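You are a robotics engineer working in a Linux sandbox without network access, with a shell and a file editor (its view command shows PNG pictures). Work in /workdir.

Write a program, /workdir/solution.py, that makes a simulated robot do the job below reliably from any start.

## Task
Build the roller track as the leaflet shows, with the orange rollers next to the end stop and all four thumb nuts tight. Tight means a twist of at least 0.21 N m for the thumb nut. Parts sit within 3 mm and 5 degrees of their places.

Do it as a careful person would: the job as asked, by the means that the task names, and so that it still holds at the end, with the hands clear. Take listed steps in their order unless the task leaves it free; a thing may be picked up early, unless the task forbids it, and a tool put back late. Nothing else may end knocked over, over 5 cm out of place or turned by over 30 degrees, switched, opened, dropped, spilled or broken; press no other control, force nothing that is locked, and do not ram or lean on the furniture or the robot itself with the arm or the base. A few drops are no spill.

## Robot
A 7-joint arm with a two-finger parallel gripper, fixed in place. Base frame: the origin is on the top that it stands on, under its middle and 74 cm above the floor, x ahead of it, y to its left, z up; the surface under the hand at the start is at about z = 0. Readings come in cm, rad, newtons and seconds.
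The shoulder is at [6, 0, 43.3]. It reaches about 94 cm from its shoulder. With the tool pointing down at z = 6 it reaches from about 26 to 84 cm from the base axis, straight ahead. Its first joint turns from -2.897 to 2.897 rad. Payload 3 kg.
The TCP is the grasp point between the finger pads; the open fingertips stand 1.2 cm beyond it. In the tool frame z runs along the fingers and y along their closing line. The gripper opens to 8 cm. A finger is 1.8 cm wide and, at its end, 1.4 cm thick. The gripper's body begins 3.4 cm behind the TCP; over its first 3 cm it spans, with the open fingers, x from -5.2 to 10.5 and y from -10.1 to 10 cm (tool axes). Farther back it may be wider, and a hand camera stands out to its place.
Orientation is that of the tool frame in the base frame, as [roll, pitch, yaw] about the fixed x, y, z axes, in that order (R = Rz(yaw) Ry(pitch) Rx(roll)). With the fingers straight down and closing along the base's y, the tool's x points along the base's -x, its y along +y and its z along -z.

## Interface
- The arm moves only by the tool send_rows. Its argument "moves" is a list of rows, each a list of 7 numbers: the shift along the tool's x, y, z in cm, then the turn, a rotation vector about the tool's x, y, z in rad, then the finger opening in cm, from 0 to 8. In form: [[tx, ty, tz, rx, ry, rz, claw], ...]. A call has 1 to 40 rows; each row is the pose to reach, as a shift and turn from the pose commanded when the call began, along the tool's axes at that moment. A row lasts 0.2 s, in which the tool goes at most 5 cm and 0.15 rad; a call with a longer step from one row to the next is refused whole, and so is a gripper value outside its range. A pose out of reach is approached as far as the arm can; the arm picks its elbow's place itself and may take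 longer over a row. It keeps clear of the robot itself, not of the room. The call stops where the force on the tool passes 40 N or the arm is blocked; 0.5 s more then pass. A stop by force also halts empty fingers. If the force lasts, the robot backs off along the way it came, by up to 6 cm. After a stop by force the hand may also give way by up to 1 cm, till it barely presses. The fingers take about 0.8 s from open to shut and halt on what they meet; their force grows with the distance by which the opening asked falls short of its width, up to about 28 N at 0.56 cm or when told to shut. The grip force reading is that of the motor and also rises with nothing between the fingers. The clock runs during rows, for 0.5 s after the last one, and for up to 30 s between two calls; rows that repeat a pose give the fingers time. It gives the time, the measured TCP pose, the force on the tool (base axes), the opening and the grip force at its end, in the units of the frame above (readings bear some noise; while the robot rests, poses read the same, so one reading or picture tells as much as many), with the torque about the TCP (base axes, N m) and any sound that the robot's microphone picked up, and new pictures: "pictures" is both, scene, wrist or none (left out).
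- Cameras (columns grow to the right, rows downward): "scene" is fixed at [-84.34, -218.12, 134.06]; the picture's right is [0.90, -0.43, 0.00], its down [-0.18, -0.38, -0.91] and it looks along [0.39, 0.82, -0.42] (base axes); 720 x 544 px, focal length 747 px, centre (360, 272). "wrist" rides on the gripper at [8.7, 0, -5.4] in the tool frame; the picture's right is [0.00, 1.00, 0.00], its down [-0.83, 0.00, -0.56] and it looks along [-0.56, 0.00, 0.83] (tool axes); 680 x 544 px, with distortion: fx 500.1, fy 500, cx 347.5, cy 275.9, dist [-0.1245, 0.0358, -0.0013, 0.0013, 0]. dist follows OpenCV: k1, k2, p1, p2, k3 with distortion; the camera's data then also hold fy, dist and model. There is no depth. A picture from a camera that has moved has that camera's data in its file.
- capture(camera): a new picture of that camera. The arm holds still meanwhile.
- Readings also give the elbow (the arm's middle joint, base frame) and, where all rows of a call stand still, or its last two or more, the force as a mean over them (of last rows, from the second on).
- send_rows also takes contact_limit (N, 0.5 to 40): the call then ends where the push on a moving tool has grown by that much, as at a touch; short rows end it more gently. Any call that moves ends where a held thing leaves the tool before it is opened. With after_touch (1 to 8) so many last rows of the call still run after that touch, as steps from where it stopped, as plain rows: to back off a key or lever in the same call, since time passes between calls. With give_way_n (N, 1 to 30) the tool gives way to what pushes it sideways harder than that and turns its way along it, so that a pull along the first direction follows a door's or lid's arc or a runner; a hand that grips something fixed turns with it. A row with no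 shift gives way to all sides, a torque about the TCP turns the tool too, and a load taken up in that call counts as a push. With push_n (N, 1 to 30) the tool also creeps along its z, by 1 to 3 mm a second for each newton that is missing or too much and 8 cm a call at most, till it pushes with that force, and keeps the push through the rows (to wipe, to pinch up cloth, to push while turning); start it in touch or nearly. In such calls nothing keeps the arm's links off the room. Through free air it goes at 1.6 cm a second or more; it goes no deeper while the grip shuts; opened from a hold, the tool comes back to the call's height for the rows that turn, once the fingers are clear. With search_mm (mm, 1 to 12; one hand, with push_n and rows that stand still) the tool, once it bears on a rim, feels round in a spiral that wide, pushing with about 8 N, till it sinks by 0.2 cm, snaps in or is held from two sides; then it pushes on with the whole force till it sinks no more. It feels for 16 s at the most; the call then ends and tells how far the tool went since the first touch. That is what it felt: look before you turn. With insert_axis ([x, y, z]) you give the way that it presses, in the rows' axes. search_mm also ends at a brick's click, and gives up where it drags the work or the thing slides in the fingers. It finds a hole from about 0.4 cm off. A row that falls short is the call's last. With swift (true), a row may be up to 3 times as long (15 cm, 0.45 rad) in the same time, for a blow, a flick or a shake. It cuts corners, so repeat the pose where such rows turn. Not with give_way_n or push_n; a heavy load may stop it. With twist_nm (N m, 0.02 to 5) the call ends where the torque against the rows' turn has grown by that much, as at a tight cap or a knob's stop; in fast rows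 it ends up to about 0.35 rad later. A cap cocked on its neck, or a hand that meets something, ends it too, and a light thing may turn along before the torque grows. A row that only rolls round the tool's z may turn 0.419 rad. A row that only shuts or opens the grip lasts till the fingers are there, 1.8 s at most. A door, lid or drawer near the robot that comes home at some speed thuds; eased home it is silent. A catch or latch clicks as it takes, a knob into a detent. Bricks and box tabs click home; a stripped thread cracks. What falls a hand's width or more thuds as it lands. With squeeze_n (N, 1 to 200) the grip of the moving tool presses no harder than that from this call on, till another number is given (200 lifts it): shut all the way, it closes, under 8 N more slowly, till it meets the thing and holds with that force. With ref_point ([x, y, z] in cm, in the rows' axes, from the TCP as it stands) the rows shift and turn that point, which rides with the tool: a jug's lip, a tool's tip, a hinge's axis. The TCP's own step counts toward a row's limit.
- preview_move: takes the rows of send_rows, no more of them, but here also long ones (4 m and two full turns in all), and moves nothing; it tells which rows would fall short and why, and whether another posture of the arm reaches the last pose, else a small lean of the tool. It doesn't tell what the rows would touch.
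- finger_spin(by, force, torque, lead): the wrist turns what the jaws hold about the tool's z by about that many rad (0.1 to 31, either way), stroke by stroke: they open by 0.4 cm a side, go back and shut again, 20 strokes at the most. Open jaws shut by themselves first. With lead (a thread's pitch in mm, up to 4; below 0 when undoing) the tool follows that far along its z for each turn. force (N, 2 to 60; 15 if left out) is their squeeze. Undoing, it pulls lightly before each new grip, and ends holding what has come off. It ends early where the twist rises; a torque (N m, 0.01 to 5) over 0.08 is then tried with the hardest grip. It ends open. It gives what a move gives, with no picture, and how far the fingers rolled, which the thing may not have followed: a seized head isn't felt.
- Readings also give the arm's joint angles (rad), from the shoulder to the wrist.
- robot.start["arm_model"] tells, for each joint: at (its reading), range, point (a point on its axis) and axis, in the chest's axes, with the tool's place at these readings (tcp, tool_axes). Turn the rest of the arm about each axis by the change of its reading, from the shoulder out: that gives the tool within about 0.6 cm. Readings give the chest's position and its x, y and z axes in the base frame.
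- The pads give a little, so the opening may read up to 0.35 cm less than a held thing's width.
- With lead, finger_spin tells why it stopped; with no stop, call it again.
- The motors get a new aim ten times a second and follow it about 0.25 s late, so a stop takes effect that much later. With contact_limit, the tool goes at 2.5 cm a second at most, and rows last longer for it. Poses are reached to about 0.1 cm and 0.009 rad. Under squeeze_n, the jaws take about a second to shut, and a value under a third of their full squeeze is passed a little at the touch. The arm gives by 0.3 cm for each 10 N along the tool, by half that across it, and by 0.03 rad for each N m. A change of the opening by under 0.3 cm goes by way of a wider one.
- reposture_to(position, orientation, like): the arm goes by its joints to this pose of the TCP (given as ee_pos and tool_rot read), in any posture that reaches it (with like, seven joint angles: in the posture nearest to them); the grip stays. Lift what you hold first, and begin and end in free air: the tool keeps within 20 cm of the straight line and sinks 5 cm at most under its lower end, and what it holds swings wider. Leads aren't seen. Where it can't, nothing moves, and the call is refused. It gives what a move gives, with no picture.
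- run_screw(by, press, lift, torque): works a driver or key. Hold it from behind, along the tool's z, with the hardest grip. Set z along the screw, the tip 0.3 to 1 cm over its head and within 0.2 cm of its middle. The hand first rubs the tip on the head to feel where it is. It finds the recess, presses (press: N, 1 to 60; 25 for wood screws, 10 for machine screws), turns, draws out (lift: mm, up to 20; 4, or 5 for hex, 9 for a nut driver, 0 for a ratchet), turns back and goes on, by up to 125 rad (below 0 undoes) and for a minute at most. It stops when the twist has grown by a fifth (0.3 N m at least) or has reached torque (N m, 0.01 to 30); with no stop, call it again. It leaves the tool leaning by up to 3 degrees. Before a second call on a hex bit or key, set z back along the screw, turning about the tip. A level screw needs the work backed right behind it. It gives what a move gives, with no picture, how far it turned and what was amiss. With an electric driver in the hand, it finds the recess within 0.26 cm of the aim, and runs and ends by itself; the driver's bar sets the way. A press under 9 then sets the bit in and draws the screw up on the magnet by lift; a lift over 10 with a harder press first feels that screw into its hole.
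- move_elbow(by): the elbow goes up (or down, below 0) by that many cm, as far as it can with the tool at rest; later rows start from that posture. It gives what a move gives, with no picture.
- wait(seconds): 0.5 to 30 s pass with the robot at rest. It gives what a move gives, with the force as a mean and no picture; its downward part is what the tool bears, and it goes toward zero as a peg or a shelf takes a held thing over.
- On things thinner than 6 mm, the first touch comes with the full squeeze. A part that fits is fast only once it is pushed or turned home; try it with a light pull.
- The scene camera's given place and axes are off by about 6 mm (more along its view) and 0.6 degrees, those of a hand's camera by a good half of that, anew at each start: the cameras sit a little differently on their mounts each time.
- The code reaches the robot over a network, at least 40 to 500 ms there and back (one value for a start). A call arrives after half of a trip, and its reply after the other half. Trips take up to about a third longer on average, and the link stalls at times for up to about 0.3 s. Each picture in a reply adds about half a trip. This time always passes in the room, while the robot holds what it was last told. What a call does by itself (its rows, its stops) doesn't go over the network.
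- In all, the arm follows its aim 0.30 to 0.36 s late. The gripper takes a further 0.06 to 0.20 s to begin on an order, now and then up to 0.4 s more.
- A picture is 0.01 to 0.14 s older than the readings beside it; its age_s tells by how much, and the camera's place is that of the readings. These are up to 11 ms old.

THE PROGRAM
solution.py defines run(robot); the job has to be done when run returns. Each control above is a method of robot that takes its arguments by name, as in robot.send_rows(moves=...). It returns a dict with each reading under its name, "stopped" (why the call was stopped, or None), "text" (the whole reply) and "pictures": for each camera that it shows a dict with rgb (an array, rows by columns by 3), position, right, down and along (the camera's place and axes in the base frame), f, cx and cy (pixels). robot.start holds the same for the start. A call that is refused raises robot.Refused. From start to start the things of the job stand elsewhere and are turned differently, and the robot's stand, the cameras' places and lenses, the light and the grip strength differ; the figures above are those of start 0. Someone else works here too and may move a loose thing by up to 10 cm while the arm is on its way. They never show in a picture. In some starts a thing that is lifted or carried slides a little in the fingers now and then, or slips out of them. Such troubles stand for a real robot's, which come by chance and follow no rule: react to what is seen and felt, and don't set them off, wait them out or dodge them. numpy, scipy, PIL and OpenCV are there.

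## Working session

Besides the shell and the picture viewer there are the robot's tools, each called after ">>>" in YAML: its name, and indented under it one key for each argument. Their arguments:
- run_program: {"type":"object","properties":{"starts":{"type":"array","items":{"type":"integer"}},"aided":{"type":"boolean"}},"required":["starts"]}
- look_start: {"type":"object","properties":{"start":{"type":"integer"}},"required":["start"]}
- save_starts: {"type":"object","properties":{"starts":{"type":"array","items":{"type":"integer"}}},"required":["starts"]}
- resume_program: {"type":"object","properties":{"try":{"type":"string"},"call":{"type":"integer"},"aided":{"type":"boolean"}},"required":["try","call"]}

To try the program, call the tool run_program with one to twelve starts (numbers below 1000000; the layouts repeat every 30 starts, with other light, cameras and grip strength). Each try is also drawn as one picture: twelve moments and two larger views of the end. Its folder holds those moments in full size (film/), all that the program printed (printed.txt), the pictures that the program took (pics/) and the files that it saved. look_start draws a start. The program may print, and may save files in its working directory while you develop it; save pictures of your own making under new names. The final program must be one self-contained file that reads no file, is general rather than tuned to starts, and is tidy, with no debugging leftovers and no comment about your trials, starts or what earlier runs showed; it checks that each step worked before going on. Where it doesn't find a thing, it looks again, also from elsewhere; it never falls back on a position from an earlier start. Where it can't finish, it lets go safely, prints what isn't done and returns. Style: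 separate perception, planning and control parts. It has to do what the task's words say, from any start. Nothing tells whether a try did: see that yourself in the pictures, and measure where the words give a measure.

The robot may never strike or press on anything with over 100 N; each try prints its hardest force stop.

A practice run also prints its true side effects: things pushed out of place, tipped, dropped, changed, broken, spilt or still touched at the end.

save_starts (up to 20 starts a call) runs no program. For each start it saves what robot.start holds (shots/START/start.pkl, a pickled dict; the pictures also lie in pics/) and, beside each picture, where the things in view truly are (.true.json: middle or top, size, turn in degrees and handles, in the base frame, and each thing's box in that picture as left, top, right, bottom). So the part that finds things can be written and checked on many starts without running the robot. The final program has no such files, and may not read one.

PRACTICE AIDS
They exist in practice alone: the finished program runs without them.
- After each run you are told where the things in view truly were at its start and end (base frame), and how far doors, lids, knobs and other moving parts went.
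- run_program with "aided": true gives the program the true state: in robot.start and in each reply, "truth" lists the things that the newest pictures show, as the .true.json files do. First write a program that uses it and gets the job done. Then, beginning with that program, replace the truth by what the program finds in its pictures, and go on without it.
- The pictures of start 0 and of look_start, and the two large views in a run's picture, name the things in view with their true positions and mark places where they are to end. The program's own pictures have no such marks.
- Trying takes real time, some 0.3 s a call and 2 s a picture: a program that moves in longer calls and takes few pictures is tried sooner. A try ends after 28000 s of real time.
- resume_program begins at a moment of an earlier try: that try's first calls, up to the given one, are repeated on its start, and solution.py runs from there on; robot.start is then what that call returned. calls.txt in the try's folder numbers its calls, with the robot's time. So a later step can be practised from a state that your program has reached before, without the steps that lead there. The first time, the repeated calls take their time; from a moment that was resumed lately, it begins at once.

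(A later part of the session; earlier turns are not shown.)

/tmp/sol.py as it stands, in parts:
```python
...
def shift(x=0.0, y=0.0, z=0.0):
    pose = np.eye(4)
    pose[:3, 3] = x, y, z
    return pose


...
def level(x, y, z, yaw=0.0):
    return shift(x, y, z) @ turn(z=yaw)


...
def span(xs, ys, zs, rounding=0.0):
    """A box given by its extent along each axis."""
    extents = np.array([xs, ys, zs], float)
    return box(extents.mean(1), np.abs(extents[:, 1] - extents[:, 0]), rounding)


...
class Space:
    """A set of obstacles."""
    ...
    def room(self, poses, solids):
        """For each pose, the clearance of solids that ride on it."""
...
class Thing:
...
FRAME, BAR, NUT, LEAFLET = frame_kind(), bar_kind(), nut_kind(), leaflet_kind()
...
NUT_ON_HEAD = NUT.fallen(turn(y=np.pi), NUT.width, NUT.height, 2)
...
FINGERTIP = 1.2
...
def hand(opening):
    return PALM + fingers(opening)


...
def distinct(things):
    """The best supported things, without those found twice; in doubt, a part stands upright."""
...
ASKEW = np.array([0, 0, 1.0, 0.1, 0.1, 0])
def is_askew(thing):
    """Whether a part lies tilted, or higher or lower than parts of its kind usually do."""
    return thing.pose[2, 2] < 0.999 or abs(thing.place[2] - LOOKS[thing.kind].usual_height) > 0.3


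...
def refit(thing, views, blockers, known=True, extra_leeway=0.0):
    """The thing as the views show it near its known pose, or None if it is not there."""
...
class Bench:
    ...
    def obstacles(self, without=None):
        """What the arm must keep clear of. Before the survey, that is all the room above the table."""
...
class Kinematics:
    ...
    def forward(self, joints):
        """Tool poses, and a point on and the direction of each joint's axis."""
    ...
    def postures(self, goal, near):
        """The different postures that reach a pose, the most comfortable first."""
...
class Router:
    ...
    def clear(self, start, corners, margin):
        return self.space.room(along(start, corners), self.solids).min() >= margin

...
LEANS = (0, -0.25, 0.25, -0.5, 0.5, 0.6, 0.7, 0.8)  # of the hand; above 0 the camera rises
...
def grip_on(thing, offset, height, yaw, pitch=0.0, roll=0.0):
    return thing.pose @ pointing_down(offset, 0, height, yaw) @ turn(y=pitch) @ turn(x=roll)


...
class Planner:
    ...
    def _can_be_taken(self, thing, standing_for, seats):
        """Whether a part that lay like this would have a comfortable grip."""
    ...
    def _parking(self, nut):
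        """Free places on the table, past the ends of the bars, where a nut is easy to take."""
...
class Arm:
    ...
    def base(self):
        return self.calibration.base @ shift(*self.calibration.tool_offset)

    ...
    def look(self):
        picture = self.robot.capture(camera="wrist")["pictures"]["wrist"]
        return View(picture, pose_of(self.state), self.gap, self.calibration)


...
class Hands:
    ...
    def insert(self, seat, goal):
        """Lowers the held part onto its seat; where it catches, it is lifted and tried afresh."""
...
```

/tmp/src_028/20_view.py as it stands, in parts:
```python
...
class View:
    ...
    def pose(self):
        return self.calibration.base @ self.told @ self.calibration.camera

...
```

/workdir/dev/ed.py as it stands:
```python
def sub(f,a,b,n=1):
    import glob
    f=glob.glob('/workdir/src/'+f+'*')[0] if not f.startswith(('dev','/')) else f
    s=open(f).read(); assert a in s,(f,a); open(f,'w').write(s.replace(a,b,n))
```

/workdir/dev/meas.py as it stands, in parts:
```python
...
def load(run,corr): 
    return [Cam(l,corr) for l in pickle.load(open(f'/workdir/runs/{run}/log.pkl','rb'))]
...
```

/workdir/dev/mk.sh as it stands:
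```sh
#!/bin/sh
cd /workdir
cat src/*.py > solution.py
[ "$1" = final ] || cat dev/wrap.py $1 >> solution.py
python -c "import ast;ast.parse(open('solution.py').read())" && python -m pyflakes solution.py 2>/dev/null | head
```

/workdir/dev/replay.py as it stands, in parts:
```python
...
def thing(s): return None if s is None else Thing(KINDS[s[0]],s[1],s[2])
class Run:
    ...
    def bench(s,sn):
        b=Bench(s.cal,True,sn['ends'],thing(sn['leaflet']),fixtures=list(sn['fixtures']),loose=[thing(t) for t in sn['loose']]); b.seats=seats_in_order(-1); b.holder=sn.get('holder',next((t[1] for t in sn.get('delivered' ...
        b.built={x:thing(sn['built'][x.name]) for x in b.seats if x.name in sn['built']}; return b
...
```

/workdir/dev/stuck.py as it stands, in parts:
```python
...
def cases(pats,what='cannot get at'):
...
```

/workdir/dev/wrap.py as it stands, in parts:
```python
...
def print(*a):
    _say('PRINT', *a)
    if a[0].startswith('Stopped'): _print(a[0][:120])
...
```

View /tmp/m.png

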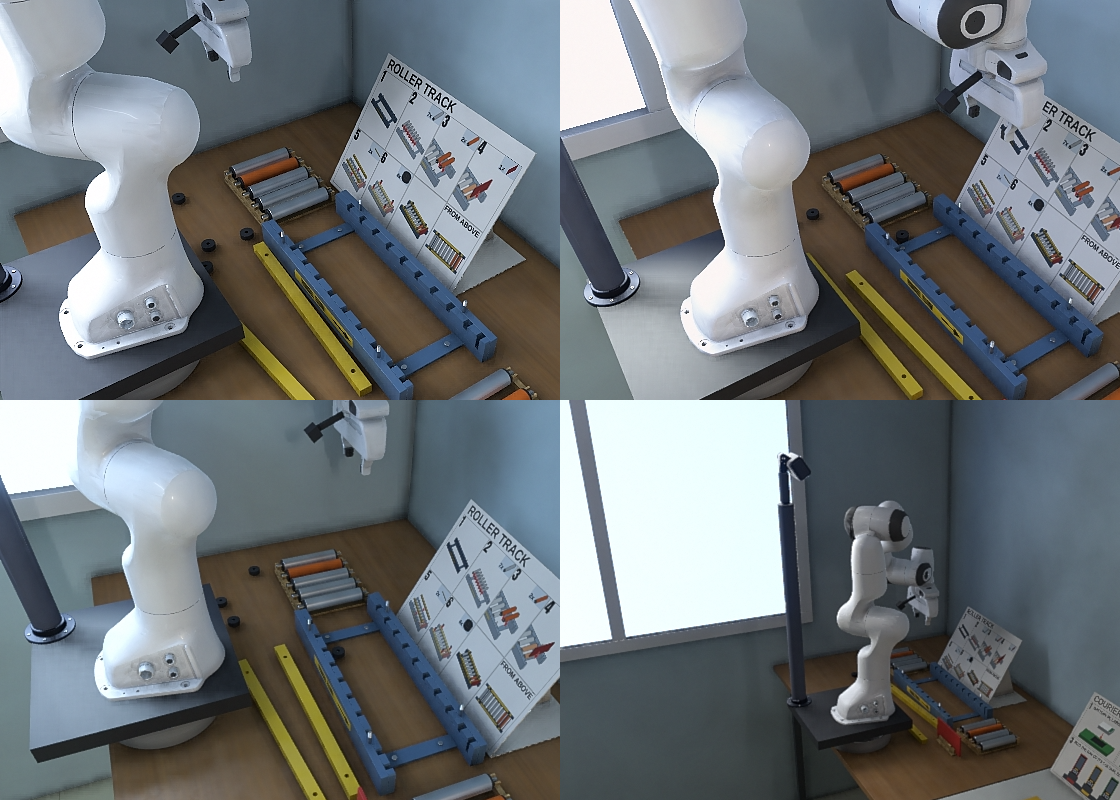

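```bash
cd /workdir; python - <<'E'
import pickle,numpy as np,json,glob
for k,px,oy in ((7,(108,128),None),(0,(250,215),None)):
    s=pickle.load(open('/workdir/shots/%d/start.pkl'%k,'rb')); p=s['pictures']['scene']
    T=json.load(open(glob.glob('/workdir/shots/%d/pics/*scene*.true.json'%k)[0])); T=T if isinstance(T,list) else T['things']
    st=[t for t in T if 'stop' in t['name']][0]['centre']; oy=st[1]+34.05
    d=np.array(p['along'])+np.array(p['right'])*(px[0]-p['cx'])/p['f']+np.array(p['down'])*(px[1]-p['cy'])/p['f']
    o=np.array(p['position']); t=(oy+58-o[1])/d[1]; print(k,oy,(o+t*d-[40,oy,0]).round(1))
E
cat dev/plantest.py; cat dev/ed.py
```

```text
7 -10.550000000000004 [-35.8  58.   19.2]
0 14.449999999999996 [-36.9  58.   22.8]
import sys; sys.path.insert(0,'/workdir/dev')
from data import *
L=pickle.load(open('/workdir/dev/layouts.pkl','rb'))
st=pickle.load(open('/workdir/shots/0/start.pkl','rb'))
def world(k):
    B,yaw,yf,T=L[k]; cal=Calibration(base=B); K=Kinematics(st); K.base=B
    b=Bench(cal,True,(-60,60))
    for y,kd in zip([27.65,31.9,36.45,40.7,45.25,-28.75,-33.25,-37.55,-41.95],'sssossoss'):
        b.loose.append(Thing(STEEL_ROLLER if kd=='s' else ORANGE_ROLLER,level(0.5,y,2.35))); b.fixtures+=placed(level(.5,y,0),CRADLE)
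    b.loose.append(Thing(STOP,level(-14.5,-34.05,4.35,np.pi/2))); b.fixtures+=placed(level(-14.5,-34.05,0,np.pi/2),HOLDER)
    b.leaflet=Thing(LEAFLET,level(10.0,0,0))
    for t in T:
        if 'bar' in t['name']: b.loose.append(Thing(BAR,level(*t['p'][:2],.85,t['a'])))
        if 'nut' in t['name']: b.loose.append(Thing(NUT,level(*t['p'][:2],.75)))
    return K,b
def play(k,verbose=False):
    K,b=world(k); pose=pointing_down(0,0,25,np.pi); q=K.postures(pose,K.rest)[0]; out=[]; T0=time.time()
    S=dict(q=q,pose=pose)
    P=lambda:Planner(K,b,S['q'],S['pose'])
    def mv(r,tag):
        if r is None: out.append('!'+tag); return False
        if any(l.posture is not None for l in r.legs): out.append('~'*sum(l.posture is not None for l in r.legs)+tag)
        S['q'],S['pose']=r.joints,r.legs[-1].pose; return True
    def line(corners):
        q=K.follow(S['q'],along(S['pose'],corners,2.5))
        if q is None: out.append('!line')
        else: S['q']=q[-1]
        S['pose']=corners[-1]
    def do(t):
        mv(t.approach,'a'); line([t.grip.pose,*t.lift]); b.loose.remove(t.thing)
        held=in_hand(t.grip.pose,t.thing.pose); t.goal,r=next(((g,r) for g in P().goals(t.seat,held) for r in [P().carry(t.seat,g,held,S['q'],S['pose'])] if r),(t.seat.pose,None)); mv(r,'C')
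        tool=t.goal@inverse(held); line([tool,raised(tool,3)])
        if t.seat.built_in: b.built[t.seat]=Thing(t.seat.kind,t.seat.pose)
        else: b.loose.append(Thing(t.seat.kind,t.seat.pose))
        lean=np.arccos(-t.grip.pose[2,2])
        out.append(t.seat.kind.name[0]+('' if t.seat.built_in else 'P')+('F' if abs(S['q'][4])>1.5 else '')+('(%.2f)'%lean if lean>.01 else ''))
    for n in [n for n in b.of_kind(NUT) if abs(n.place[0])<8 and abs(n.place[1])<25]:
        t=P().transfer([n],P()._parking(n))
        if t: do(t)
        else: out.append('!park')
    for seat in seats_in_order(-1):
        if seat.kind is BAR and seat.pose[0,3]>0:
            pp=P().leaflet_push(); mv(P().route(pp[0],hand(8),[pp[1]]),'L'); b.leaflet.pose=level(14,0,0)
        for a in range(4):
            things=b.of_kind(seat.kind)
            if not things: break
            t=P().transfer(things,[seat])
            if t: do(t); break
            if seat.kind is NUT:
                t=next((t for t in (P().transfer([n],P()._parking(n)) for n in things) if t),None)
                if t: do(t); continue
            d=P()._drag(things,[seat]) if seat.kind in(BAR,NUT) else None
            if not d: out.append('FAIL '+seat.name+str([x.place.round(1) for x in things])); b.loose.remove(things[0]); break
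            mv(d.approach,'d'); line([d.touch,d.end,d.end@shift(z=-4)])
            s=d.end[:3,3]-d.touch[:3,3]; out.append('D(%.0f,%.0f|s%.0f p%.1f)'%(s[0],s[1],(inverse(d.thing.pose)@d.touch)[0,3],np.arccos(-d.touch[2,2]))); d.thing.pose=shift(*s)@d.thing.pose
    print(k,' '.join(out),'%.0fs'%(time.time()-T0),flush=True)
if __name__=='__main__':
    for k in map(int,sys.argv[1:]): play(k)
def sub(f,a,b,n=1):
    import glob
    f=glob.glob('/workdir/src/'+f+'*')[0] if not f.startswith(('dev','/')) else f
    s=open(f).read(); assert a in s,(f,a); open(f,'w').write(s.replace(a,b,n))
```

```bash
cd /workdir; cat dev/tw.py; python dev/tw.py '027*' | cut -c1-220; grep -h "NUTTEST\|nut test\|TRY" runs/028_start25*/trace.txt runs/028_start25*/printed.txt | cut -c1-250 | head -12; grep -n "_TRY_NUTS" -A28 dev/drop2.py | tail -42
```

```text
import sys,glob,re
for f in sum((sorted(glob.glob('/workdir/runs/'+a+'/trace.txt')) for a in sys.argv[1:]),[]):
    seq=[]
    for l in open(f):
        m=re.search(r'roll (\S+) (\w+) z (\S+) tw (\S+)',l)
        if m: seq.append(('%d'%round(100*float(m[4])) if m[1]=='0.09' else '[%s%s %d]'%(m[1][:3],m[2][0],round(100*float(m[4])))))
        if 'confirm thumb' in l and seq:
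            k=[i for i,s in enumerate(seq) if s[0]!='['][0] if any(s[0]!='[' for s in seq) else 0
            print(f[-13:-10],len([s for s in seq if s[0]=='[']),' '.join(seq[max(0,k-1):])[-150:]); seq=[]
200 7 [5.4T -21] -3 23 37
200 7 [5.4T -29] -6 22 28 40
200 9 [5.4T 2] 21 20 13 8 2 27 30 49
200 13 [3.0T -15] 28 33
201 7 [5.4T -30] 15 2 -8 35
201 7 [5.4T -30] 28 35
201 10 [5.4T -15] 28 21 30 28 19 13 1 1 9 35 31
201 14 [2.7T -2] 25 18 14 12 4 -4 39
202 7 [5.4T 0] 6 18 10 2 11 21 28 34 35
202 7 [5.4T -12] 9 21 5 7 -6 30 35
202 7 [5.4T -27] -1 23 26 44
202 7 [5.4T -14] 8 4 4 35
203 7 [5.4T -22] 22 27 39
203 7 [5.4T -24] 27 33 31
203 7 [5.4T -13] 27 30 32
203 7 [5.4T -24] -6 28 32
204 7 [5.4T -11] 19 17 13 -15 16 33 37
204 7 [5.4T -6] 31 19 26 12 9 -17 41
204 7 [5.4T 4] 28 26 25 17 8 2 29 31
204 7 [5.4T -21] 26 31 34
205 7 [5.4T -19] 13 9 -3 28 31
205 7 [5.4T -18] -2 26 25 31 45
205 7 [5.4T -22] 32 39
205 7 [5.4T -26] 22 12 16 5 -9 34 39
206 7 [5.4T -13] 20 22 32 35
206 7 [5.4T -18] -1 15 29 32
206 7 [5.4T -23] 5 16 25 29 42
206 7 [5.4T -27] 2 31 32
207 7 [5.4T -33] 5 34 41
207 7 [5.4T -2] 38
207 7 [5.4T -1] 21 29 36
207 7 [5.4T -27] 3 31 17 41
208 7 [5.4T -26] 33 33
208 7 [5.4T -29] 30 30
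208 12 [2.1T -13] 12 17 34 22 48
208 12 [3.0T -29] 37
209 7 [5.4T -22] 25 26 27 34 29
209 7 [5.4T -27] -5 27 37
209 8 [5.4T -17] 28 22 -2 7 -3 26 35 34
209 7 [5.4T -25] -11 24 32 20 43
213 7 [5.4T -14] 11 2 -4 9 24 29 50
213 7 [5.4T -28] 6 5 -14 0 32 32
213 8 [5.4T -22] -1 18 28 40
214 7 [5.4T -31] 14 3 -1 7 41
214 7 [5.4T -30] 13 8 -2 11 38
214 10 [5.4T -3] 12 22 39
214 16 [3.6T -18] 27 33 34
7-    _J['rng'] = np.random.default_rng(int(abs(self.arm.robot.start['pictures']['wrist']['rgb'].astype(int).sum())))
8-Scout.survey = _survey
9-def _grip(self, kind, *a, _f=Arm.grip):
10-    r = _f(self, kind, *a); _J['drop'] = None
11-    if r and not a and not kind.fallen_from and _P.get(kind.name) and _J['rng'].random() < _P[kind.name].pop(0):
12-        _J['drop'] = int(_J['rng'].choice([_J['rng'].integers(3, 9), _J['rng'].integers(6, 18)]))
13-    return r
14-Arm.grip = _grip
15-def _call(self, control, aim, _f=Arm._call, **kw):
16-    if _J.get('drop') is not None and self.load and 'contact_limit' not in kw and 'push_n' not in kw and 'seconds' not in kw:
17-        rows = kw.get('moves'); n = len(rows) if rows else 6
18-        if _J['drop'] >= n: _J['drop'] -= n
19-        else:
20-            k = _J['drop']; _J['drop'] = None; _J['dropped'] = True; wide = min(8., self.load.width + 1.2)
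21-            rows = rows or [[0.] * 7]; k = min(k, len(rows) - 1)
22-            rows = rows[:k] + [r[:6] + [wide] for r in rows[k:k + 3]]
23-            self.robot.send_rows(moves=rows); _say('  DROP'); self.opening = wide
24-            def r(**_):
25-                o = dict(self.robot.send_rows(moves=[[0.] * 6 + [wide]] * 2), stopped='dropped'); o['text'] += ' left the tool'; return o
26-            return _f(self, r, aim)
27-    return _f(self, control, aim, **kw)
28-Arm._call = _call
29-def _cancel(*a, **k): _J['drop'] = None
30-_wrap(Hands, 'insert', before=_cancel); _wrap(Hands, 'start_nut', before=_cancel)
31-def _adv(self, seat, _f=Job._advance):
32-    if self.arm.state['t'] > 3300: raise RuntimeError('time')
--
38:        if seat.kind is not NUT or not _TRY_NUTS: continue
39-        poses = [pointing_down(*nut.place[:2], TURNING_HEIGHT, yaw) for yaw in np.pi * np.array([1.0, 0.5, 1.5, 0.0])]
40-        if not any(self.scout.go(raised(pose, 3.0), release_opening(NUT), [pose]) for pose in poses): continue
41-        def yaw():
42-            arm.look(); T = [t for t in _J['truth'] if 'nut' in t['name']]
43-            t = min(T, key=lambda t: np.linalg.norm(apply(arm.base, t['centre']) - nut.place)); return t['yaw']
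44-        y0 = yaw(); seq = []
45-        try: self.hands._regrip_nut(seat, nut)
46-        except Trouble: self.hands.let_go(); continue
47-        for _ in range(24):
48-            seq.append('%d:%.0f' % (round(100 * arm.twist), (y0 - yaw() + 180) % 360 - 180))
49-            if abs(float(seq[-1].split(':')[1])) > 6 or arm.twist > 0.5: break
50-            arm._send([np.array([0, 0, 0, 0, 0, 0.012 * k]) for k in (1, 2, 2)])
51-        _say('NUT TEST', seat.name, ' '.join(seq)); self.hands.let_go()
52-Job.build = _build
```

```bash
cd /workdir; grep -h "NUT TEST" runs/028_start25[024]/trace.txt runs/028_start240/trace.txt | sed 's/.*NUT TEST thumb nut on the//' | cut -c1-190 | head -14; python - <<'E'
import sys; sys.path.insert(0,'/workdir/dev')
from replay import *
r=Run('027_start202')
n=0
for l in r.log:
    if l['tag']=='call' and l['name']=='send_rows' and abs(l['kw']['moves'][0][5]-0.09)<1e-3 and n<13:
        o=l['o']; n+=1; print(l['call'],o['t'],np.round(o['tool_rot'][2],3),o['torque'],o['force'],o['finger_force'],o['finger_gap'],[x for x in o['text'].split('\n') if 'sound' in x or 'mean' in x or 'slid' in x])
E
```

```text
 left far stud 6:0 6:0 5:0 1:0 5:0 6:0 3:0 11:0 4:0 -7:0 -2:0 7:0 8:1 17:1 35:2 29:2 -4:4 46:5 26:5 24:6 19:6 22:7
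 right far stud 8:0 6:0 -5:0 0:0 10:0 3:0 5:0 4:0 3:0 -12:0 -1:0 17:0 25:0 34:1 27:2 16:3 17:4 25:5 19:5 25:6 22:6 28:7
 left near stud 2:0 2:0 8:0 5:0 -8:0 -7:0 -8:0 -3:0 20:0 11:0 7:1 40:2 26:3 28:4 21:4 45:5 22:5 32:6 31:6 32:7
 right near stud 7:0 10:1 20:1 16:1 16:1 10:1 10:1 5:1 6:2 4:2 0:2 5:2 6:2 -4:2 -2:2 6:2 3:2 -9:2 -15:2 -5:2 13:2 18:2 24:3 25:4
 left far stud -13:0 8:0 5:0 0:0 0:0 4:0 -13:0 -14:0 -10:0 22:0 15:0 33:1 27:2 42:3 18:4 44:5 17:6 13:7
 right far stud 9:0 21:0 17:0 10:0 14:0 8:0 2:0 -4:1 9:1 3:1 2:0 6:0 -5:0 -6:0 2:0 11:0 25:1 33:2 31:3 27:4 20:5 19:6 25:7
 left near stud -3:0 10:0 0:0 4:0 8:0 -5:0 -2:0 -3:0 -1:0 -1:0 -8:-1 17:0 24:0 31:1 27:3 30:4 27:5 21:6 28:7
 right near stud -5:0 9:0 7:0 9:0 8:0 4:0 9:0 -8:0 4:0 1:0 -7:0 -17:0 -7:0 19:0 14:0 22:0 9:1 47:2 36:3 31:3 21:4 34:4 46:5 28:5
 left far stud 9:0 8:0 -9:-1 -5:-1 7:-1 -7:-1 -5:-1 13:-1 22:-1 19:0 36:1 18:2 20:3 22:4 31:5 36:6 45:6 36:7
 right far stud 9:0 25:1 20:1 24:1 11:1 6:1 16:1 16:1 9:2 7:2 12:2 3:2 4:2 -3:2 9:2 2:2 -7:2 -3:1 -3:1 3:1 33:2 39:2 34:3 24:4
 left near stud 16:0 12:0 12:0 15:0 22:1 1:1 10:1 8:1 10:1 4:1 4:1 4:1 -13:0 7:0 22:0 19:1 32:2 32:3 22:4 38:5 33:6 37:7
 right near stud -10:0 16:1 28:1 7:1 5:1 15:1 10:1 4:1 11:1 12:1 -6:1 9:1 -1:1 -2:1 -1:1 -1:1 -9:1 15:1 8:1 5:2 -8:3 41:4 31:5 50:6
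 left far stud 7:0 3:0 6:0 0:0 8:0 -12:0 -11:-1 10:0 29:0 20:1 38:2 34:3 12:4 22:6 11:7
 right far stud 11:0 29:0 8:1 20:1 22:1 15:1 17:1 6:1 12:1 15:1 9:1 -1:1 -3:1 -3:1 -4:1 -9:1 -4:1 -3:1 -9:1 26:1 29:1 33:2 23:3 50:4
442 818.1 0.749 [0.0, 0.0, 0.06] [0.8, -2.3, 1.1] 22.8 2.73 []
443 819.1 0.655 [0.05, 0.04, 0.18] [0.7, -0.6, -0.4] 22.7 2.73 []
444 820.1 0.564 [-0.05, -0.1, 0.1] [0.6, -0.7, -1.1] 22.8 2.67 []
445 821.2 0.473 [0.06, 0.05, 0.02] [0.4, -0.8, 0.1] 22.9 2.61 []
446 822.2 0.384 [-0.02, 0.02, 0.11] [0.5, 0.0, 0.0] 22.8 2.52 []
447 823.2 0.297 [-0.08, 0.01, 0.21] [0.6, 0.7, 0.1] 22.9 2.52 []
448 824.3 0.211 [-0.03, 0.03, 0.28] [-0.1, -0.4, -0.3] 22.9 2.52 []
449 825.3 0.119 [0.03, -0.04, 0.34] [0.0, 0.0, 0.5] 22.9 2.52 []
450 826.3 0.033 [0.2, 0.0, 0.35] [0.3, 0.8, 0.1] 22.9 2.52 []
527 987.2 0.143 [-0.1, -0.06, 0.09] [-2.5, 1.7, 0.1] 23.4 2.71 []
528 988.3 0.049 [0.06, 0.0, 0.21] [-1.2, 0.6, 0.2] 22.3 2.74 []
529 989.3 -0.044 [-0.09, -0.01, 0.05] [1.2, 1.3, -0.2] 22.8 2.7 []
530 990.4 -0.133 [-0.02, 0.01, 0.07] [-1.9, 3.6, 0.4] 22.7 2.61 []
```

```bash
cd /workdir; cp solution.py /tmp/solution_028.py; for k in 200 201 202 203 204 205 206 207 208 209 213 214; do echo $k $(grep -m1 "grip True" runs/027_start$k/trace.txt | sed 's/.*grip True//' | cut -c1-12) $(grep -m1 "roll 5.40 True" runs/027_start$k/trace.txt | cut -c1-14) $(grep -m1 "roll 0.09" runs/027_start$k/trace.txt | cut -c1-14); done; sed -n '438,444p' runs/027_start202/calls.txt | cut -c1-150
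cat > solution.py <<'E'
import numpy as np
def run(robot):
    def state():
        r = robot.capture(camera='wrist')
        T = [t for t in r['truth'] if 'nut' in t['name']]
        return min(T, key=lambda t: np.linalg.norm(np.array(t['centre']) - o['ee_pos']))['yaw']
    o = robot.start
    y0 = state(); out = []; total = 0
    for k in range(46):
        o = robot.send_rows(moves=[[0, 0, 0, 0, 0, 0.09, 0.0]])
        a = o['torque'][2]; snd = [x for x in o['text'].split('\n') if 'crack' in x or 'sound' in x]
        y = state(); total += (y0 - y + 180) % 360 - 180; y0 = y
        w = robot.wait(seconds=0.5)
        out.append('%d/%d:%d%s' % (100 * a, 100 * w['torque'][2], total, snd or ''))
    print(' '.join(out))
E
```

```text
200 2.55 24.1 [ [ 965 c507] [ 974 c513]
201 2.67 36.9 [ [ 938 c539] [ 946 c545]
202 2.73 22.7 [ [ 810 c437] [ 818 c442]
203 2.73 34.5 [ [ 953 c448] [ 964 c454]
204 2.53 41.2 [ [1024 c487] [1034 c493]
205 2.72 31.1 [ [ 837 c423] [ 846 c429]
206 2.63 35.2 [ [ 870 c433] [ 880 c439]
207 2.71 32.7 [ [ 820 c439] [ 831 c445]
208 2.69 43.0 [ [1036 c512] [1047 c519]
209 2.71 30.0 [ [ 813 c463] [ 821 c469]
213 2.7 37.7 [0 [ 883 c451] [ 893 c457]
214 2.69 33.3 [ [ 902 c449] [ 912 c455]
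438 812.3 s send_rows
439 815.4 s send_rows
440 817.0 s send_rows
441 818.1 s send_rows
442 819.1 s send_rows
443 820.1 s send_rows
444 821.2 s send_rows
```

>>> resume_program:
  try: "027_start202"
  call: 440
  aided: true

```text
start 202: the program ran to its end; ended at 935 s after 139 calls; force stops 0; side effects: track nut is still touched; picture: runs/029_start202/film.png
truly, at the start (base frame, cm): steel roller middle [77.9, 20.6, 2.4], turned -135.0 degrees; steel roller middle [71.7, 14.4, 2.4], turned -135.0 degrees; steel roller middle [68.5, 11.2, 2.4], turned -135.0 degrees; steel roller middle [65.5, 8.2, 2.4], turned -135.0 degrees; steel roller middle [25.6, -31.7, 2.4], turned -135.0 degrees; steel roller middle [19.3, -37.9, 2.4], turned -135.0 degrees; steel roller middle [16.2, -41.0, 2.4], turned -135.0 degrees; brake roller middle [74.7, 17.4, 2.4], turned -135.0 degrees; brake roller middle [22.4, -34.9, 2.4], turned -135.0 degrees; red end stop middle [11.2, -24.8, 4.4], turned -45.0 degrees; yellow guide bar middle [27.3, 0.3, 0.9], turned -129.0 degrees; yellow guide bar middle [35.9, -4.5, 0.9], turned -136.0 degrees; thumb nut middle [54.8, 26.9, 0.8], turned -58.0 degrees; thumb nut middle [63.8, 26.5, 0.8], turned 50.0 degrees; track leaflet middle [66.3, -21.5, 13.3], turned -134.0 degrees
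truly, at the end (base frame, cm): steel roller middle [58.5, 2.1, 4.2], turned -135.0 degrees; steel roller middle [42.3, -14.3, 4.2], turned -135.0 degrees; steel roller middle [45.6, -11.0, 4.2], turned -135.0 degrees; steel roller middle [48.8, -7.7, 4.2], turned -135.0 degrees; steel roller middle [55.3, -1.2, 4.2], turned -135.0 degrees; steel roller middle [39.0, -17.5, 4.2], turned -135.0 degrees; steel roller middle [52.1, -4.5, 4.2], turned -135.0 degrees; brake roller middle [32.5, -24.0, 4.2], turned -135.0 degrees; brake roller middle [35.8, -20.7, 4.2], turned -135.0 degrees; red end stop middle [30.2, -26.4, 5.8], turned 45.0 degrees; yellow guide bar middle [51.8, -17.1, 7.6], turned -135.0 degrees; yellow guide bar middle [35.3, -3.9, 0.9], turned -138.0 degrees; thumb nut middle [54.8, 26.9, 0.8], turned -58.0 degrees; thumb nut middle [63.8, 26.5, 0.8], turned 50.0 degrees; thumb nut middle [63.1, -5.9, 9.3], turned -157.0 degrees; track leaflet middle [67.5, -22.7, 13.3], turned -135.0 degrees
-1/-1:5 3/2:11 3/0:16 -2/-2:21 0/1:26 0/-5:31 -2/2:36 0/2:41 0/-3:47 -2/3:52 2/-3:57 1/-2:62 -3/0:67 -1/1:72 -1/-2:78 1/-1:83 0/2:88 -1/-1:93 1/2:98 0/-3:103 2/2:108 -3/0:114 -1/2:119 -2/-2:124 1/0:129 -1/-1:134 1/1:139 -2/2:145 2/-3:150 -2/0:155 1/-3:160 -1/-3:165 -2/0:171 -1/0:176 -1/1:181 2/3:186 -3/1:192 -1/0:196 4/3:201 -3/2:207 0/1:212 -2/1:217 -2/-2:223 -3/1:228 0/1:233 1/3:238
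```

```bash
cd /workdir; sh dev/mk.sh; diff -r src /tmp/src_028 && echo same; cat dev/wrap.py | head -80; sed -n '31,37p' dev/drop2.py
```

```text
same


# ---- development wrapper (not part of the final program) ----
import pickle, traceback, time as _time
_LOG = []; _run = run; _OUT = open('trace.txt', 'w'); _J = {}
def _say(*a):
    arm = _J['job'].arm
    _OUT.write('[%4.0f c%d] ' % (arm.state['t'], _J['calls']) + ' '.join(str(x) for x in a) + '\n'); _OUT.flush()
_print = print
def print(*a):
    _say('PRINT', *a)
    if a[0].startswith('Stopped'): _print(a[0][:120])
def _r(v, n=2): return np.round(np.asarray(v, float), n).tolist()
_KN = {NUT_ASLANT: 'slant nut', NUT_ON_EDGE: 'edge nut', NUT_ON_HEAD: 'head nut', FLAT_STOP: 'flat stop', UPENDED_STOP: 'upended stop'}
_N = lambda k: _KN.get(k, k.name)
def _ser(t): return None if t is None else (_N(t.kind), t.pose.copy(), t.support)
def _snap(tag, **kw):
    j = _J['job']; b = j.bench; c = b.calibration
    _LOG.append(dict(tag=tag, t=j.arm.state['t'], call=_J['calls'], pics=_J['pics'], cal=(c.base.copy(), c.camera.copy(), c.tool_offset.copy(), c.cast.copy()),
                     loose=[_ser(t) for t in b.loose], built={s.name: _ser(t) for s, t in b.built.items()}, leaflet=_ser(b.leaflet), fixtures=list(b.fixtures), holder=b.holder, cradles=list(b.cradles), home=b.leaflet_home, ends=b.ends,
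                     joints=j.arm.joints, aim=j.arm.aim, pose=j.arm.pose, held=j.hands.held, **kw))
class _Spy:
    def __init__(s, robot): s._r = robot; s.start = robot.start; s.Refused = robot.Refused
    def __getattr__(s, name):
        f = getattr(s._r, name)
        def g(**kw):
            _J['calls'] += 1
            try: o = f(**kw)
            except s.Refused as e:
                _say('  REFUSED', name, str(e)[:300], _r(_J['job'].arm.joints), _r(kw.get('like', 0))); _snap('refused', kw=kw); raise
            if name == 'capture':
                _J['pics'] += 1; _J['truth'] = o.get('truth')
                arm = _J['job'].arm
                _LOG.append(dict(tag='pic', n=_J['pics'], call=_J['calls'], reading=pose_of(arm.state), gap=arm.gap, truth=o.get('truth'), meta={k: v for k, v in o['pictures'][kw['camera']].items() if k != 'rgb'}))
            else:
                _LOG.append(dict(tag='call', name=name, call=_J['calls'], kw={k: (v[-1:] + [len(v)] if k == 'moves' else v) for k, v in kw.items()}, o={k: v for k, v in o.items() if k not in ('pictures', 'truth')}))
                if o['stopped'] and not any(k in kw for k in ('contact_limit', 'twist_nm', 'push_n')): _say('  STOP', name, o['stopped'])
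                if 'thud' in o['text'] or 'crack' in o['text']: _say('  SOUND', o['text'][-200:])
            return o
        return g
def _true(kind, place):
    T = _J.get('truth')
    if not T: return ''
    key = {'steel roller': 'steel', 'orange roller': 'brake', 'end stop': 'stop', 'guide bar': 'bar', 'thumb nut': 'nut', 'leaflet': 'leaflet'}[kind.name]
    c = [(apply(_J['job'].arm.base, t['centre']), t.get('tilt', 0)) for t in T if key in t['name']]
    if not c: return ' (no truth)'
    p, tilt = min(c, key=lambda p: np.linalg.norm(p[0] - place))
    return ' err %s' % _r(place - p) + (' TILT %d' % tilt if tilt > 4 and kind not in ROLLERS else '')
def _wrap(cls, name, before=None, after=None):
    f = getattr(cls, name)
    def g(self, *a, **k):
        if before: before(self, *a, **k)
        try: r = f(self, *a, **k)
        except Trouble as e:
            if not getattr(e, 'said', 0): e.said = 1; _say('  !!', name, type(e).__name__, e); _snap('trouble', what=str(e))
            raise
        if after: after(self, r, *a, **k)
        return r
    setattr(cls, name, g)
_D = lambda t: '%s %s y%.2f s%.2f' % (_N(t.kind)[:7], _r(t.place), heading(t.pose), t.support) + (' tilt %s' % _r(t.pose[2, :2]) if t.pose[2, 2] < .999 else '')
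_wrap(Scout, 'survey', after=lambda s, r: (_snap('survey'), _say('survey', [_D(t) for t in s.bench.loose], 'ends', _r(s.bench.ends), 'cam', _r(step_between(np.eye(4), s.bench.calibration.camera), 3))))
_wrap(Scout, 'find_leaflet', after=lambda s, r: _say('leaflet', _D(s.bench.leaflet)))
_wrap(Scout, 'search', before=lambda s, *a: any(map(s.bench.missing, PARTS)) and (_snap('search'), _say('search', [k.name for k in PARTS if s.bench.missing(k)], a and _r(a[0]))))
_wrap(Bench, 'add', after=lambda s, r, t: _say('  add', _D(t), _true(t.kind, t.place) if len(s.built) or _J.get('dropped') else ''))
_wrap(Job, '_advance', before=lambda s, seat: (_snap('advance', seat=seat.name), _say('ADVANCE', seat.name)))
_wrap(Hands, 'take', before=lambda s, t: _say(' take', _D(t.thing), 'grip', _r(step_between(t.thing.pose @ turn(x=np.pi), t.grip.pose)), t.grip.opening, '->', t.seat.name))
_wrap(Hands, 'drag', before=lambda s, d: _say(' drag', _D(d.thing), _r(d.touch[:3, 3]), _r(d.end[:3, 3] - d.touch[:3, 3])))
_wrap(Arm, 'grip', after=lambda s, r, k, *a: (k is not NUT or s.pose[2, 3] < 7 or not r) and _say('  grip', r, s.gap, s.state['finger_force'], _r(s.pose[:3, 3])))
_wrap(Arm, 'creep', after=lambda s, r, g, *a: _say('  creep', r, 'left', _r(g[-1][:3, 3] - s.pose[:3, 3]), 'F', s.state['force'], 'T', s.state['torque']))
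_wrap(Arm, 'press', after=lambda s, r, *a: _say('  press', r, s.state['force']))
_wrap(Arm, 'rub', after=lambda s, r, *a: _say('  rub', r, _r(s.pose[:3, 3]), 'F', s.state['force']))
_wrap(Arm, 'feel_for_hole', after=lambda s, r: _say('  hole', r, _r((s.pose @ _J['job'].hands.held)[:3, 3]), 'F', s.state['force'], s.state['stopped']))
_wrap(Arm, 'roll', after=lambda s, r, a, *b, **k: a > 0 and _say('  roll %.2f' % a, r, 'z %.2f' % s.pose[2, 3], 'tw %.2f' % s.twist, 'F', s.state['force'], 'q7 %.2f' % s.joints[6]))
_wrap(Arm, 'swing', after=lambda s, r, g, q, *a: np.abs(q - s.joints).max() > .2 and _say('  swing off by', _r(q - s.joints)))
_wrap(Arm, 'move', after=lambda s, r, g: distance(s.pose, g) > .4 and _say('  move off by', _r(step_between(g, s.pose))))
for _n in ('insert', 'carry', 'start_nut', 'tighten_nut', 'push_leaflet', 'bring'): _wrap(Hands, _n)
_wrap(Arm, 'settle', after=lambda s, r, g: distance(s.pose, g) > .12 and _say('  settle off by', _r(step_between(g, s.pose), 3)))
_wrap(Hands, 'carry', after=lambda s, r, seat: r is None and (_snap('trouble', what='no clear way'), _say('  !! no clear way')))
_wrap(Arm, 'travel', before=lambda s, r, *a: any(l.posture is not None for l in r.legs) and _say('  steer', ''.join('-' if l.posture is None else 's' for l in r.legs), _r(s.joints, 1), _r(r.joints, 1)))
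_wrap(Hands, '_put_back', before=lambda s: _say(' PUT BACK'))
def _adv(self, seat, _f=Job._advance):
    if self.arm.state['t'] > 3300: raise RuntimeError('time')
    return _f(self, seat)
Job._advance = _adv
def _build(self, _f=Job.build):
    _f(self); arm = self.arm; _snap('built')
    for seat, nut in self.bench.built.items():
```

```bash
cd /workdir; cat > /tmp/e.py <<'E'
import sys; sys.path.insert(0,'/workdir/dev')
from ed import sub
sub('28','''        """The room past an end of the table. Behind the stop's holder, the wrist may reach out a little, high up."""
        if self.holder is None or self.holder[1, 3] * end < 0:
            return [span((-90, 90), (end, 3 * end), (0, 120))]
''','''        """The room past an end of the table, where a wall and its window frame may be.

        Behind the stop's holder, the wrist may reach out a little, high up.
        """
        if self.holder is None or self.holder[1, 3] * end < 0:
            return [span((-90, 90), (0.98 * end, 3 * end), (0, 120)), span((-90, -31), (0.91 * end, end), (10, 120))]
''')
sub('35','''        """Whether the forearm and the wrist, taken as a row of balls, keep clear."""
        points = self.kinematics.forward(postures[::2])[1]
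        balls = [shift(*(share * elbow + (1 - share) * wrist))
                 for elbow, wrist in points[:, [3, 5]] for share in (0.0, 0.25, 0.5)]
''','''        """Whether the forearm, which bulges to one side of the wrist, keeps clear; it is taken as a few balls."""
        _, points, axes = self.kinematics.forward(postures[::-2])
        balls = [shift(*(share * elbow + (1 - share) * wrist + bulge * axis))
                 for elbow, wrist, axis in zip(points[:, 3], points[:, 5], axes[:, 5])
                 for share, bulge in ((0.0, 0.0), (0.0, 6.5), (0.25, 5.0), (0.5, 0.0))]
''')
sub('55','''        """Corrects a part's pose, and which way up a nut lies, by a new picture; tells whether it was there."""
        views, blockers = [self.arm.look()], self.bench.blockers(thing)
        kinds = (NUT, NUT_ON_HEAD) if thing.kind in (NUT, NUT_ON_HEAD) else (thing.kind,)
        fits = [refit(Thing(kind, thing.pose), views, blockers, extra_leeway=ASKEW / 2 * is_askew(thing)) for kind in kinds]
        for found in distinct(filter(None, fits))[:1]:
''','''        """Corrects a part's pose by a new picture, and tells whether it was there.

        Seen from the side, a nut also shows which way up it lies.
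        """
        views, blockers = [self.arm.look()], self.bench.blockers(thing)
        sight = views[0].pose[:3, 3] - thing.place
        from_side = sight[2] < 0.93 * np.linalg.norm(sight)
        kinds = (NUT, NUT_ON_HEAD) if thing.kind in (NUT, NUT_ON_HEAD) and from_side else (thing.kind,)
        fits = [refit(Thing(kind, thing.pose), views, blockers, extra_leeway=ASKEW / 2 * is_askew(thing)) for kind in kinds]
        for found in distinct(filter(None, fits))[:1]:
''')
E
python /tmp/e.py; sed -n '1,110p' src/20_view.py
```

```text
# =============================================================================
# Perception: pictures and the fitting of outlines to them
# =============================================================================

FINEST_GRAIN = 26  # pixels to the cm


def camera_pose(picture):
    pose = shift(*picture["position"])
    axes = np.array([picture["right"], picture["down"], picture["along"]]).T
    pose[:3, :3] = Rotation.from_matrix(axes).as_matrix()
    return pose


def sample(image, pixels):
    pixels = np.clip(pixels, -1e4, 1e4).astype(np.float32)
    return cv2.remap(image, pixels[..., 0], pixels[..., 1], cv2.INTER_LINEAR, borderMode=cv2.BORDER_REPLICATE)


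def hidden(eye, points, solids, margin=0.0):
    """Which points lie behind one of the boxes, as seen from the eye."""
    result = np.zeros(points.shape[:-1], bool)
    for pose, half, rounding in solids:
        size = half + 0.7 * rounding + margin
        start = (eye - pose[:3, 3]) @ pose[:3, :3]
        rays = (points - eye) @ pose[:3, :3] + 1e-9
        first, second = (-size - start) / rays, (size - start) / rays
        enter, leave = np.minimum(first, second).max(-1), np.maximum(first, second).min(-1)
        result |= (enter < leave) & (enter < 1) & (leave > 0)
    return result


@dataclass
class Calibration:
    """Where the robot stands, and how its hand camera is off in place and colour."""
    base: np.ndarray = field(default_factory=lambda: np.eye(4))
    camera: np.ndarray = field(default_factory=lambda: np.eye(4))
    tool_offset: np.ndarray = field(default_factory=lambda: np.zeros(3))
    cast: np.ndarray = field(default_factory=lambda: np.zeros(2))


class View:
    """A picture of the hand camera, with the reading of the tool that goes with it."""

    def __init__(self, picture, reading, opening, calibration):
        self.rgb = cv2.GaussianBlur(picture["rgb"].astype(np.float32), (0, 0), 0.7)
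        self.told, self.reading, self.opening = camera_pose(picture), reading, opening
        self.calibration = calibration
        self.focal = np.array([picture["f"], picture.get("fy", picture["f"])])
        self.centre = np.array([picture["cx"], picture["cy"]])
        self.distortion = np.array(picture.get("dist", np.zeros(5)))
        self._cues = {}

    @property
    def pose(self):
        return self.calibration.base @ self.told @ self.calibration.camera

    @property
    def tool(self):
        return self.calibration.base @ shift(*self.calibration.tool_offset) @ self.reading

    @property
    def eye(self):
        return self.pose[:3, 3]

    def suited_to(self, place, grain=FINEST_GRAIN):
        """This view, made coarser if the place is so near that edges would look blunt."""
        factor = np.linalg.norm(place - self.eye) * grain / self.focal[0]
        if factor > 0.8:
            return self
        view = copy.copy(self)
        view.rgb = cv2.resize(self.rgb, None, fx=factor, fy=factor, interpolation=cv2.INTER_AREA)
        view.focal, view.centre, view._cues = self.focal * factor, (self.centre + 0.5) * factor - 0.5, {}
        return view

    def project(self, points, pose=None):
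        """Pixels of points; those far out of sight land far outside the picture."""
        local = apply(inverse(self.pose if pose is None else pose), points)
        x, y = np.moveaxis(local[..., :2] / np.maximum(local[..., 2:], 1e-3), -1, 0)
        k1, k2, p1, p2, k3 = self.distortion
        square = np.minimum(x * x + y * y, 1.5)
        gain = 1 + square * (k1 + square * (k2 + square * k3))
        x, y = (x * gain + 2 * p1 * x * y + p2 * (square + 2 * x * x),
                y * gain + 2 * p2 * x * y + p1 * (square + 2 * y * y))
        return np.stack([x, y], -1) * self.focal + self.centre

    def shows(self, points, blockers=(), border=4):
        pixels = self.project(points)
        inside = ((pixels > border) & (pixels < np.array(self.rgb.shape[1::-1]) - 1 - border)).all(-1)
        inside[inside] = ~hidden(self.eye, points[inside], [*placed(self.tool, fingers(self.opening)), *blockers], 0.12)
        return inside

    def covers(self, thing, blockers):
        """The share of a thing that is in sight."""
        return self.shows(apply(thing.pose, thing.kind.outline[::7, :3]), blockers).mean()

    def chroma(self):
        """The logarithms of red over green and of green over blue."""
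        logs = np.log(cv2.GaussianBlur(self.rgb, (0, 0), 0.8) + 2)
        return logs[..., :2] - logs[..., 1:]

    def cue(self, name):
        """A picture that is high where things have this colour; 0.3 is a clear contrast."""
        key = (name, *self.calibration.cast)
        if key not in self._cues:
            self._cues = dict(list(self._cues.items())[-3:])
            rg, gb = np.moveaxis(self.chroma() - self.calibration.cast.astype(np.float32), -1, 0)
            light = np.log(self.rgb.max(-1) + 2)
            tint = np.minimum(np.abs(rg + gb + 0.2), 0.8)
```

```bash
cd /workdir; cat > /tmp/e.py <<'E'
import sys; sys.path.insert(0,'/workdir/dev')
from ed import sub
sub('55','''        sight = views[0].pose[:3, 3] - thing.place
''','''        sight = views[0].eye - thing.place
''')
sub('40','''np.arange(12) * np.pi / 6, LEANS):''','''np.arange(12) * np.pi / 6, (*LEANS, 1.0, 1.15, 1.3)):''')
E
python /tmp/e.py; sh dev/mk.sh; cat dev/data.py | head -20; timeout 550 python dev/stuck.py 028_start273 028_start243 028_start242 027_start213
```

```text
import sys,pickle,glob,os,time
import numpy as np
np.set_printoptions(precision=2,suppress=True,linewidth=170)
src=''.join(open(f).read() for f in sorted(glob.glob('/workdir/src/*.py')))
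open('/tmp/sol.py','w').write(src); sys.path.insert(0,'/tmp'); sys.path.insert(0,'/workdir/dev')
from sol import *
from mont import mont
RUNS=sorted(glob.glob('/workdir/runs/01[45]_start*'),key=lambda r:int(r.split('start')[1]))
def pose_of(o):
    P=shift(*o['ee_pos']); P[:3,:3]=Rotation.from_euler('xyz',o['tool_rot']).as_matrix(); return P
def load(run):
    D=pickle.load(open(run+'/log.pkl','rb')); cal=Calibration()
    V={l['name']:View(l['pic'],pose_of(l['o']),8.0,cal) for l in D['log']}
    T={}
    for l in D['log']:
        for t in l['truth']: T[(t['name'],tuple(np.round(np.array(t['centre'])/2)))]=t
    U=[]
    for t in T.values():
        if not any(u['name']==t['name'] and np.linalg.norm(np.array(u['centre'])-t['centre'])<0.5 for u in U): U.append(t)
    return V,cal,D['F'],U,D['start']
28_start273 ['thumb nut[-29.2  29.8   0.8] y0.00 t[0. 0.]'] -> None 23s
28_start243 ['edge nut[-6.2  6.2  1.3] y-0.03 t[0. 0.]'] -> None 0s
27_start213 ['thumb nut[-22.8  21.9   0.7] y0.00 t[0. 0.]'] -> ('parking place', array([ 0.44, -0.12, -1.  , -0.99,  0.13,  2.72]), 5.0) 0s
```

```bash
cd /workdir; sed -n '409,478p' runs/028_start243/trace.txt | grep -v "steer\|let go\|ADVANCE\|PRINT\|REFUSED" | sed 's/-0\.0\b/0/g; s/\b0\.0\b/0/g; s/, /,/g; s/  */ /g' | cut -c1-150; cat > /tmp/a.py <<'E'
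import sys; sys.path.insert(0,'/workdir/dev')
from stuck import *
for name,R,P,seat,T in cases(['028_start273']):
    t=T[0]; print(P.kinematics.base[:3,3])
    for step in ([3,6,0],[0,9,0],[6,6,0],[8,0,0],[8,6,0]):
        step=np.array(step,float)
        moved=Thing(t.kind,level(*(t.place+step)[:2],.75,0))
        print(step,P._can_be_taken(moved,t,[seat,*P._parking(t)[:1]]))
        ok=[]
        for yaw,pitch in itertools.product(np.arange(12)*np.pi/6,(-1.3,-1.15,-1,-.8,.8,1.,1.15,1.3,1.45)):
            touch=grip_on(t,0,.8,yaw,pitch)@shift(0.9*np.sign(pitch),0,-FINGERTIP)
            sp=Space(P.bench.obstacles(t)); r=min(sp.room([shift(*(s*step))@touch],hand(0.))[0] for s in np.linspace(0,1,6))
            if r>-0.3: ok.append((round(np.degrees(yaw)),pitch,round(r,1),len(P.kinematics.postures(touch,P.joints)),len(P.kinematics.postures(touch@shift(z=-3),P.joints))))
        print(ok)
E
python /tmp/a.py
```

```text
[1698 c856] DROP
[1702 c857] !! move Slipped the thumb nut slipped out of the fingers
[1705 c859] search ['thumb nut'] [-3.75,20.23,15.56]
[1715 c866] add edge nu [-6.23,6.19,1.3] y-0.03 s0.87 err [2.45,-9.89,-6.09]
[1736 c872] INSPECT []
[1736 c872] !! _advance Lost the hand cannot get at the thumb nut
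[1736 c872] search ['thumb nut'] [-6.23,6.19,1.3]
[1744 c878] add edge nu [2.99,28.39,1.8] y0.78 s1.00 err [0.06,0.02,0.11] TILT 90
[1744 c878] !! _advance Lost the hand cannot get at the thumb nut
[1744 c878] search ['thumb nut'] [2.99,28.39,1.8]
[1781 c884] add edge nu [18.33,4.56,1.3] y-0.73 s0.90 err [9.61,-11.52,-6.09]
[1781 c884] !! _advance Lost the hand cannot get at the thumb nut
[1781 c884] search ['thumb nut'] [18.33,4.56,1.3]
[1896 c912] add edge nu [-5.74,15.24,1.3] y-1.57 s0.76 err [2.94,-0.84,-6.09]
[1896 c912] !! _advance Lost the hand cannot get at the thumb nut
[1898 c913] search ['thumb nut'] [-5.74,15.24,1.3]
[1941 c925] add edge nu [-6.05,6.92,3.64] y1.52 s0.73 tilt [-0.08,0] err [2.63,-9.16,-3.75]
[1941 c925] !! _advance Lost the hand cannot get at the thumb nut
[1943 c926] search ['thumb nut'] [-6.05,6.92,3.64]
[1988 c938] add edge nu [4.71,16.23,3.91] y-1.55 s0.78 tilt [-0.12,0] err [-4.01,0.16,-3.48]
[1988 c938] !! _advance Lost the hand cannot get at the thumb nut
[1989 c939] search ['thumb nut'] [4.71,16.23,3.91]
[2036 c951] add edge nu [10.38,21.15,3.95] y3.14 s0.80 tilt [-0.08,0] err [1.66,5.08,-3.44]
[2036 c951] drag edge nu [10.38,21.15,3.95] y3.14 s0.80 tilt [-0.08,0] [10.65,21.44,6.72] [4.5,3.0,0]
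[2043 c955] again False p208 d [0,0,0,0,0] s0.00 err [1.66,5.08,-3.44]
[2043 c955] !! drag Lost the thumb nut is not where it was
[2047 c957] search ['thumb nut'] [10.38,21.15,3.95]
[2062 c967] add edge nu [-4.28,11.46,3.33] y1.66 s0.87 tilt [-0.1,0.01] err [4.4,-4.63,-4.06]
[2062 c967] !! _advance Lost the hand cannot get at the thumb nut
[2062 c967] search ['thumb nut'] [-4.28,11.46,3.33]
[2107 c975] add edge nu [-6.3,11.93,0.87] y-3.13 s0.87 tilt [0.06,0] err [2.38,-4.15,-6.53]
[-39.98  10.6   -0.17]
[3. 6. 0.] True
[]
[0. 9. 0.] True
[]
[6. 6. 0.] True
[]
[8. 0. 0.] True
[]
[8. 6. 0.] True
[]
```

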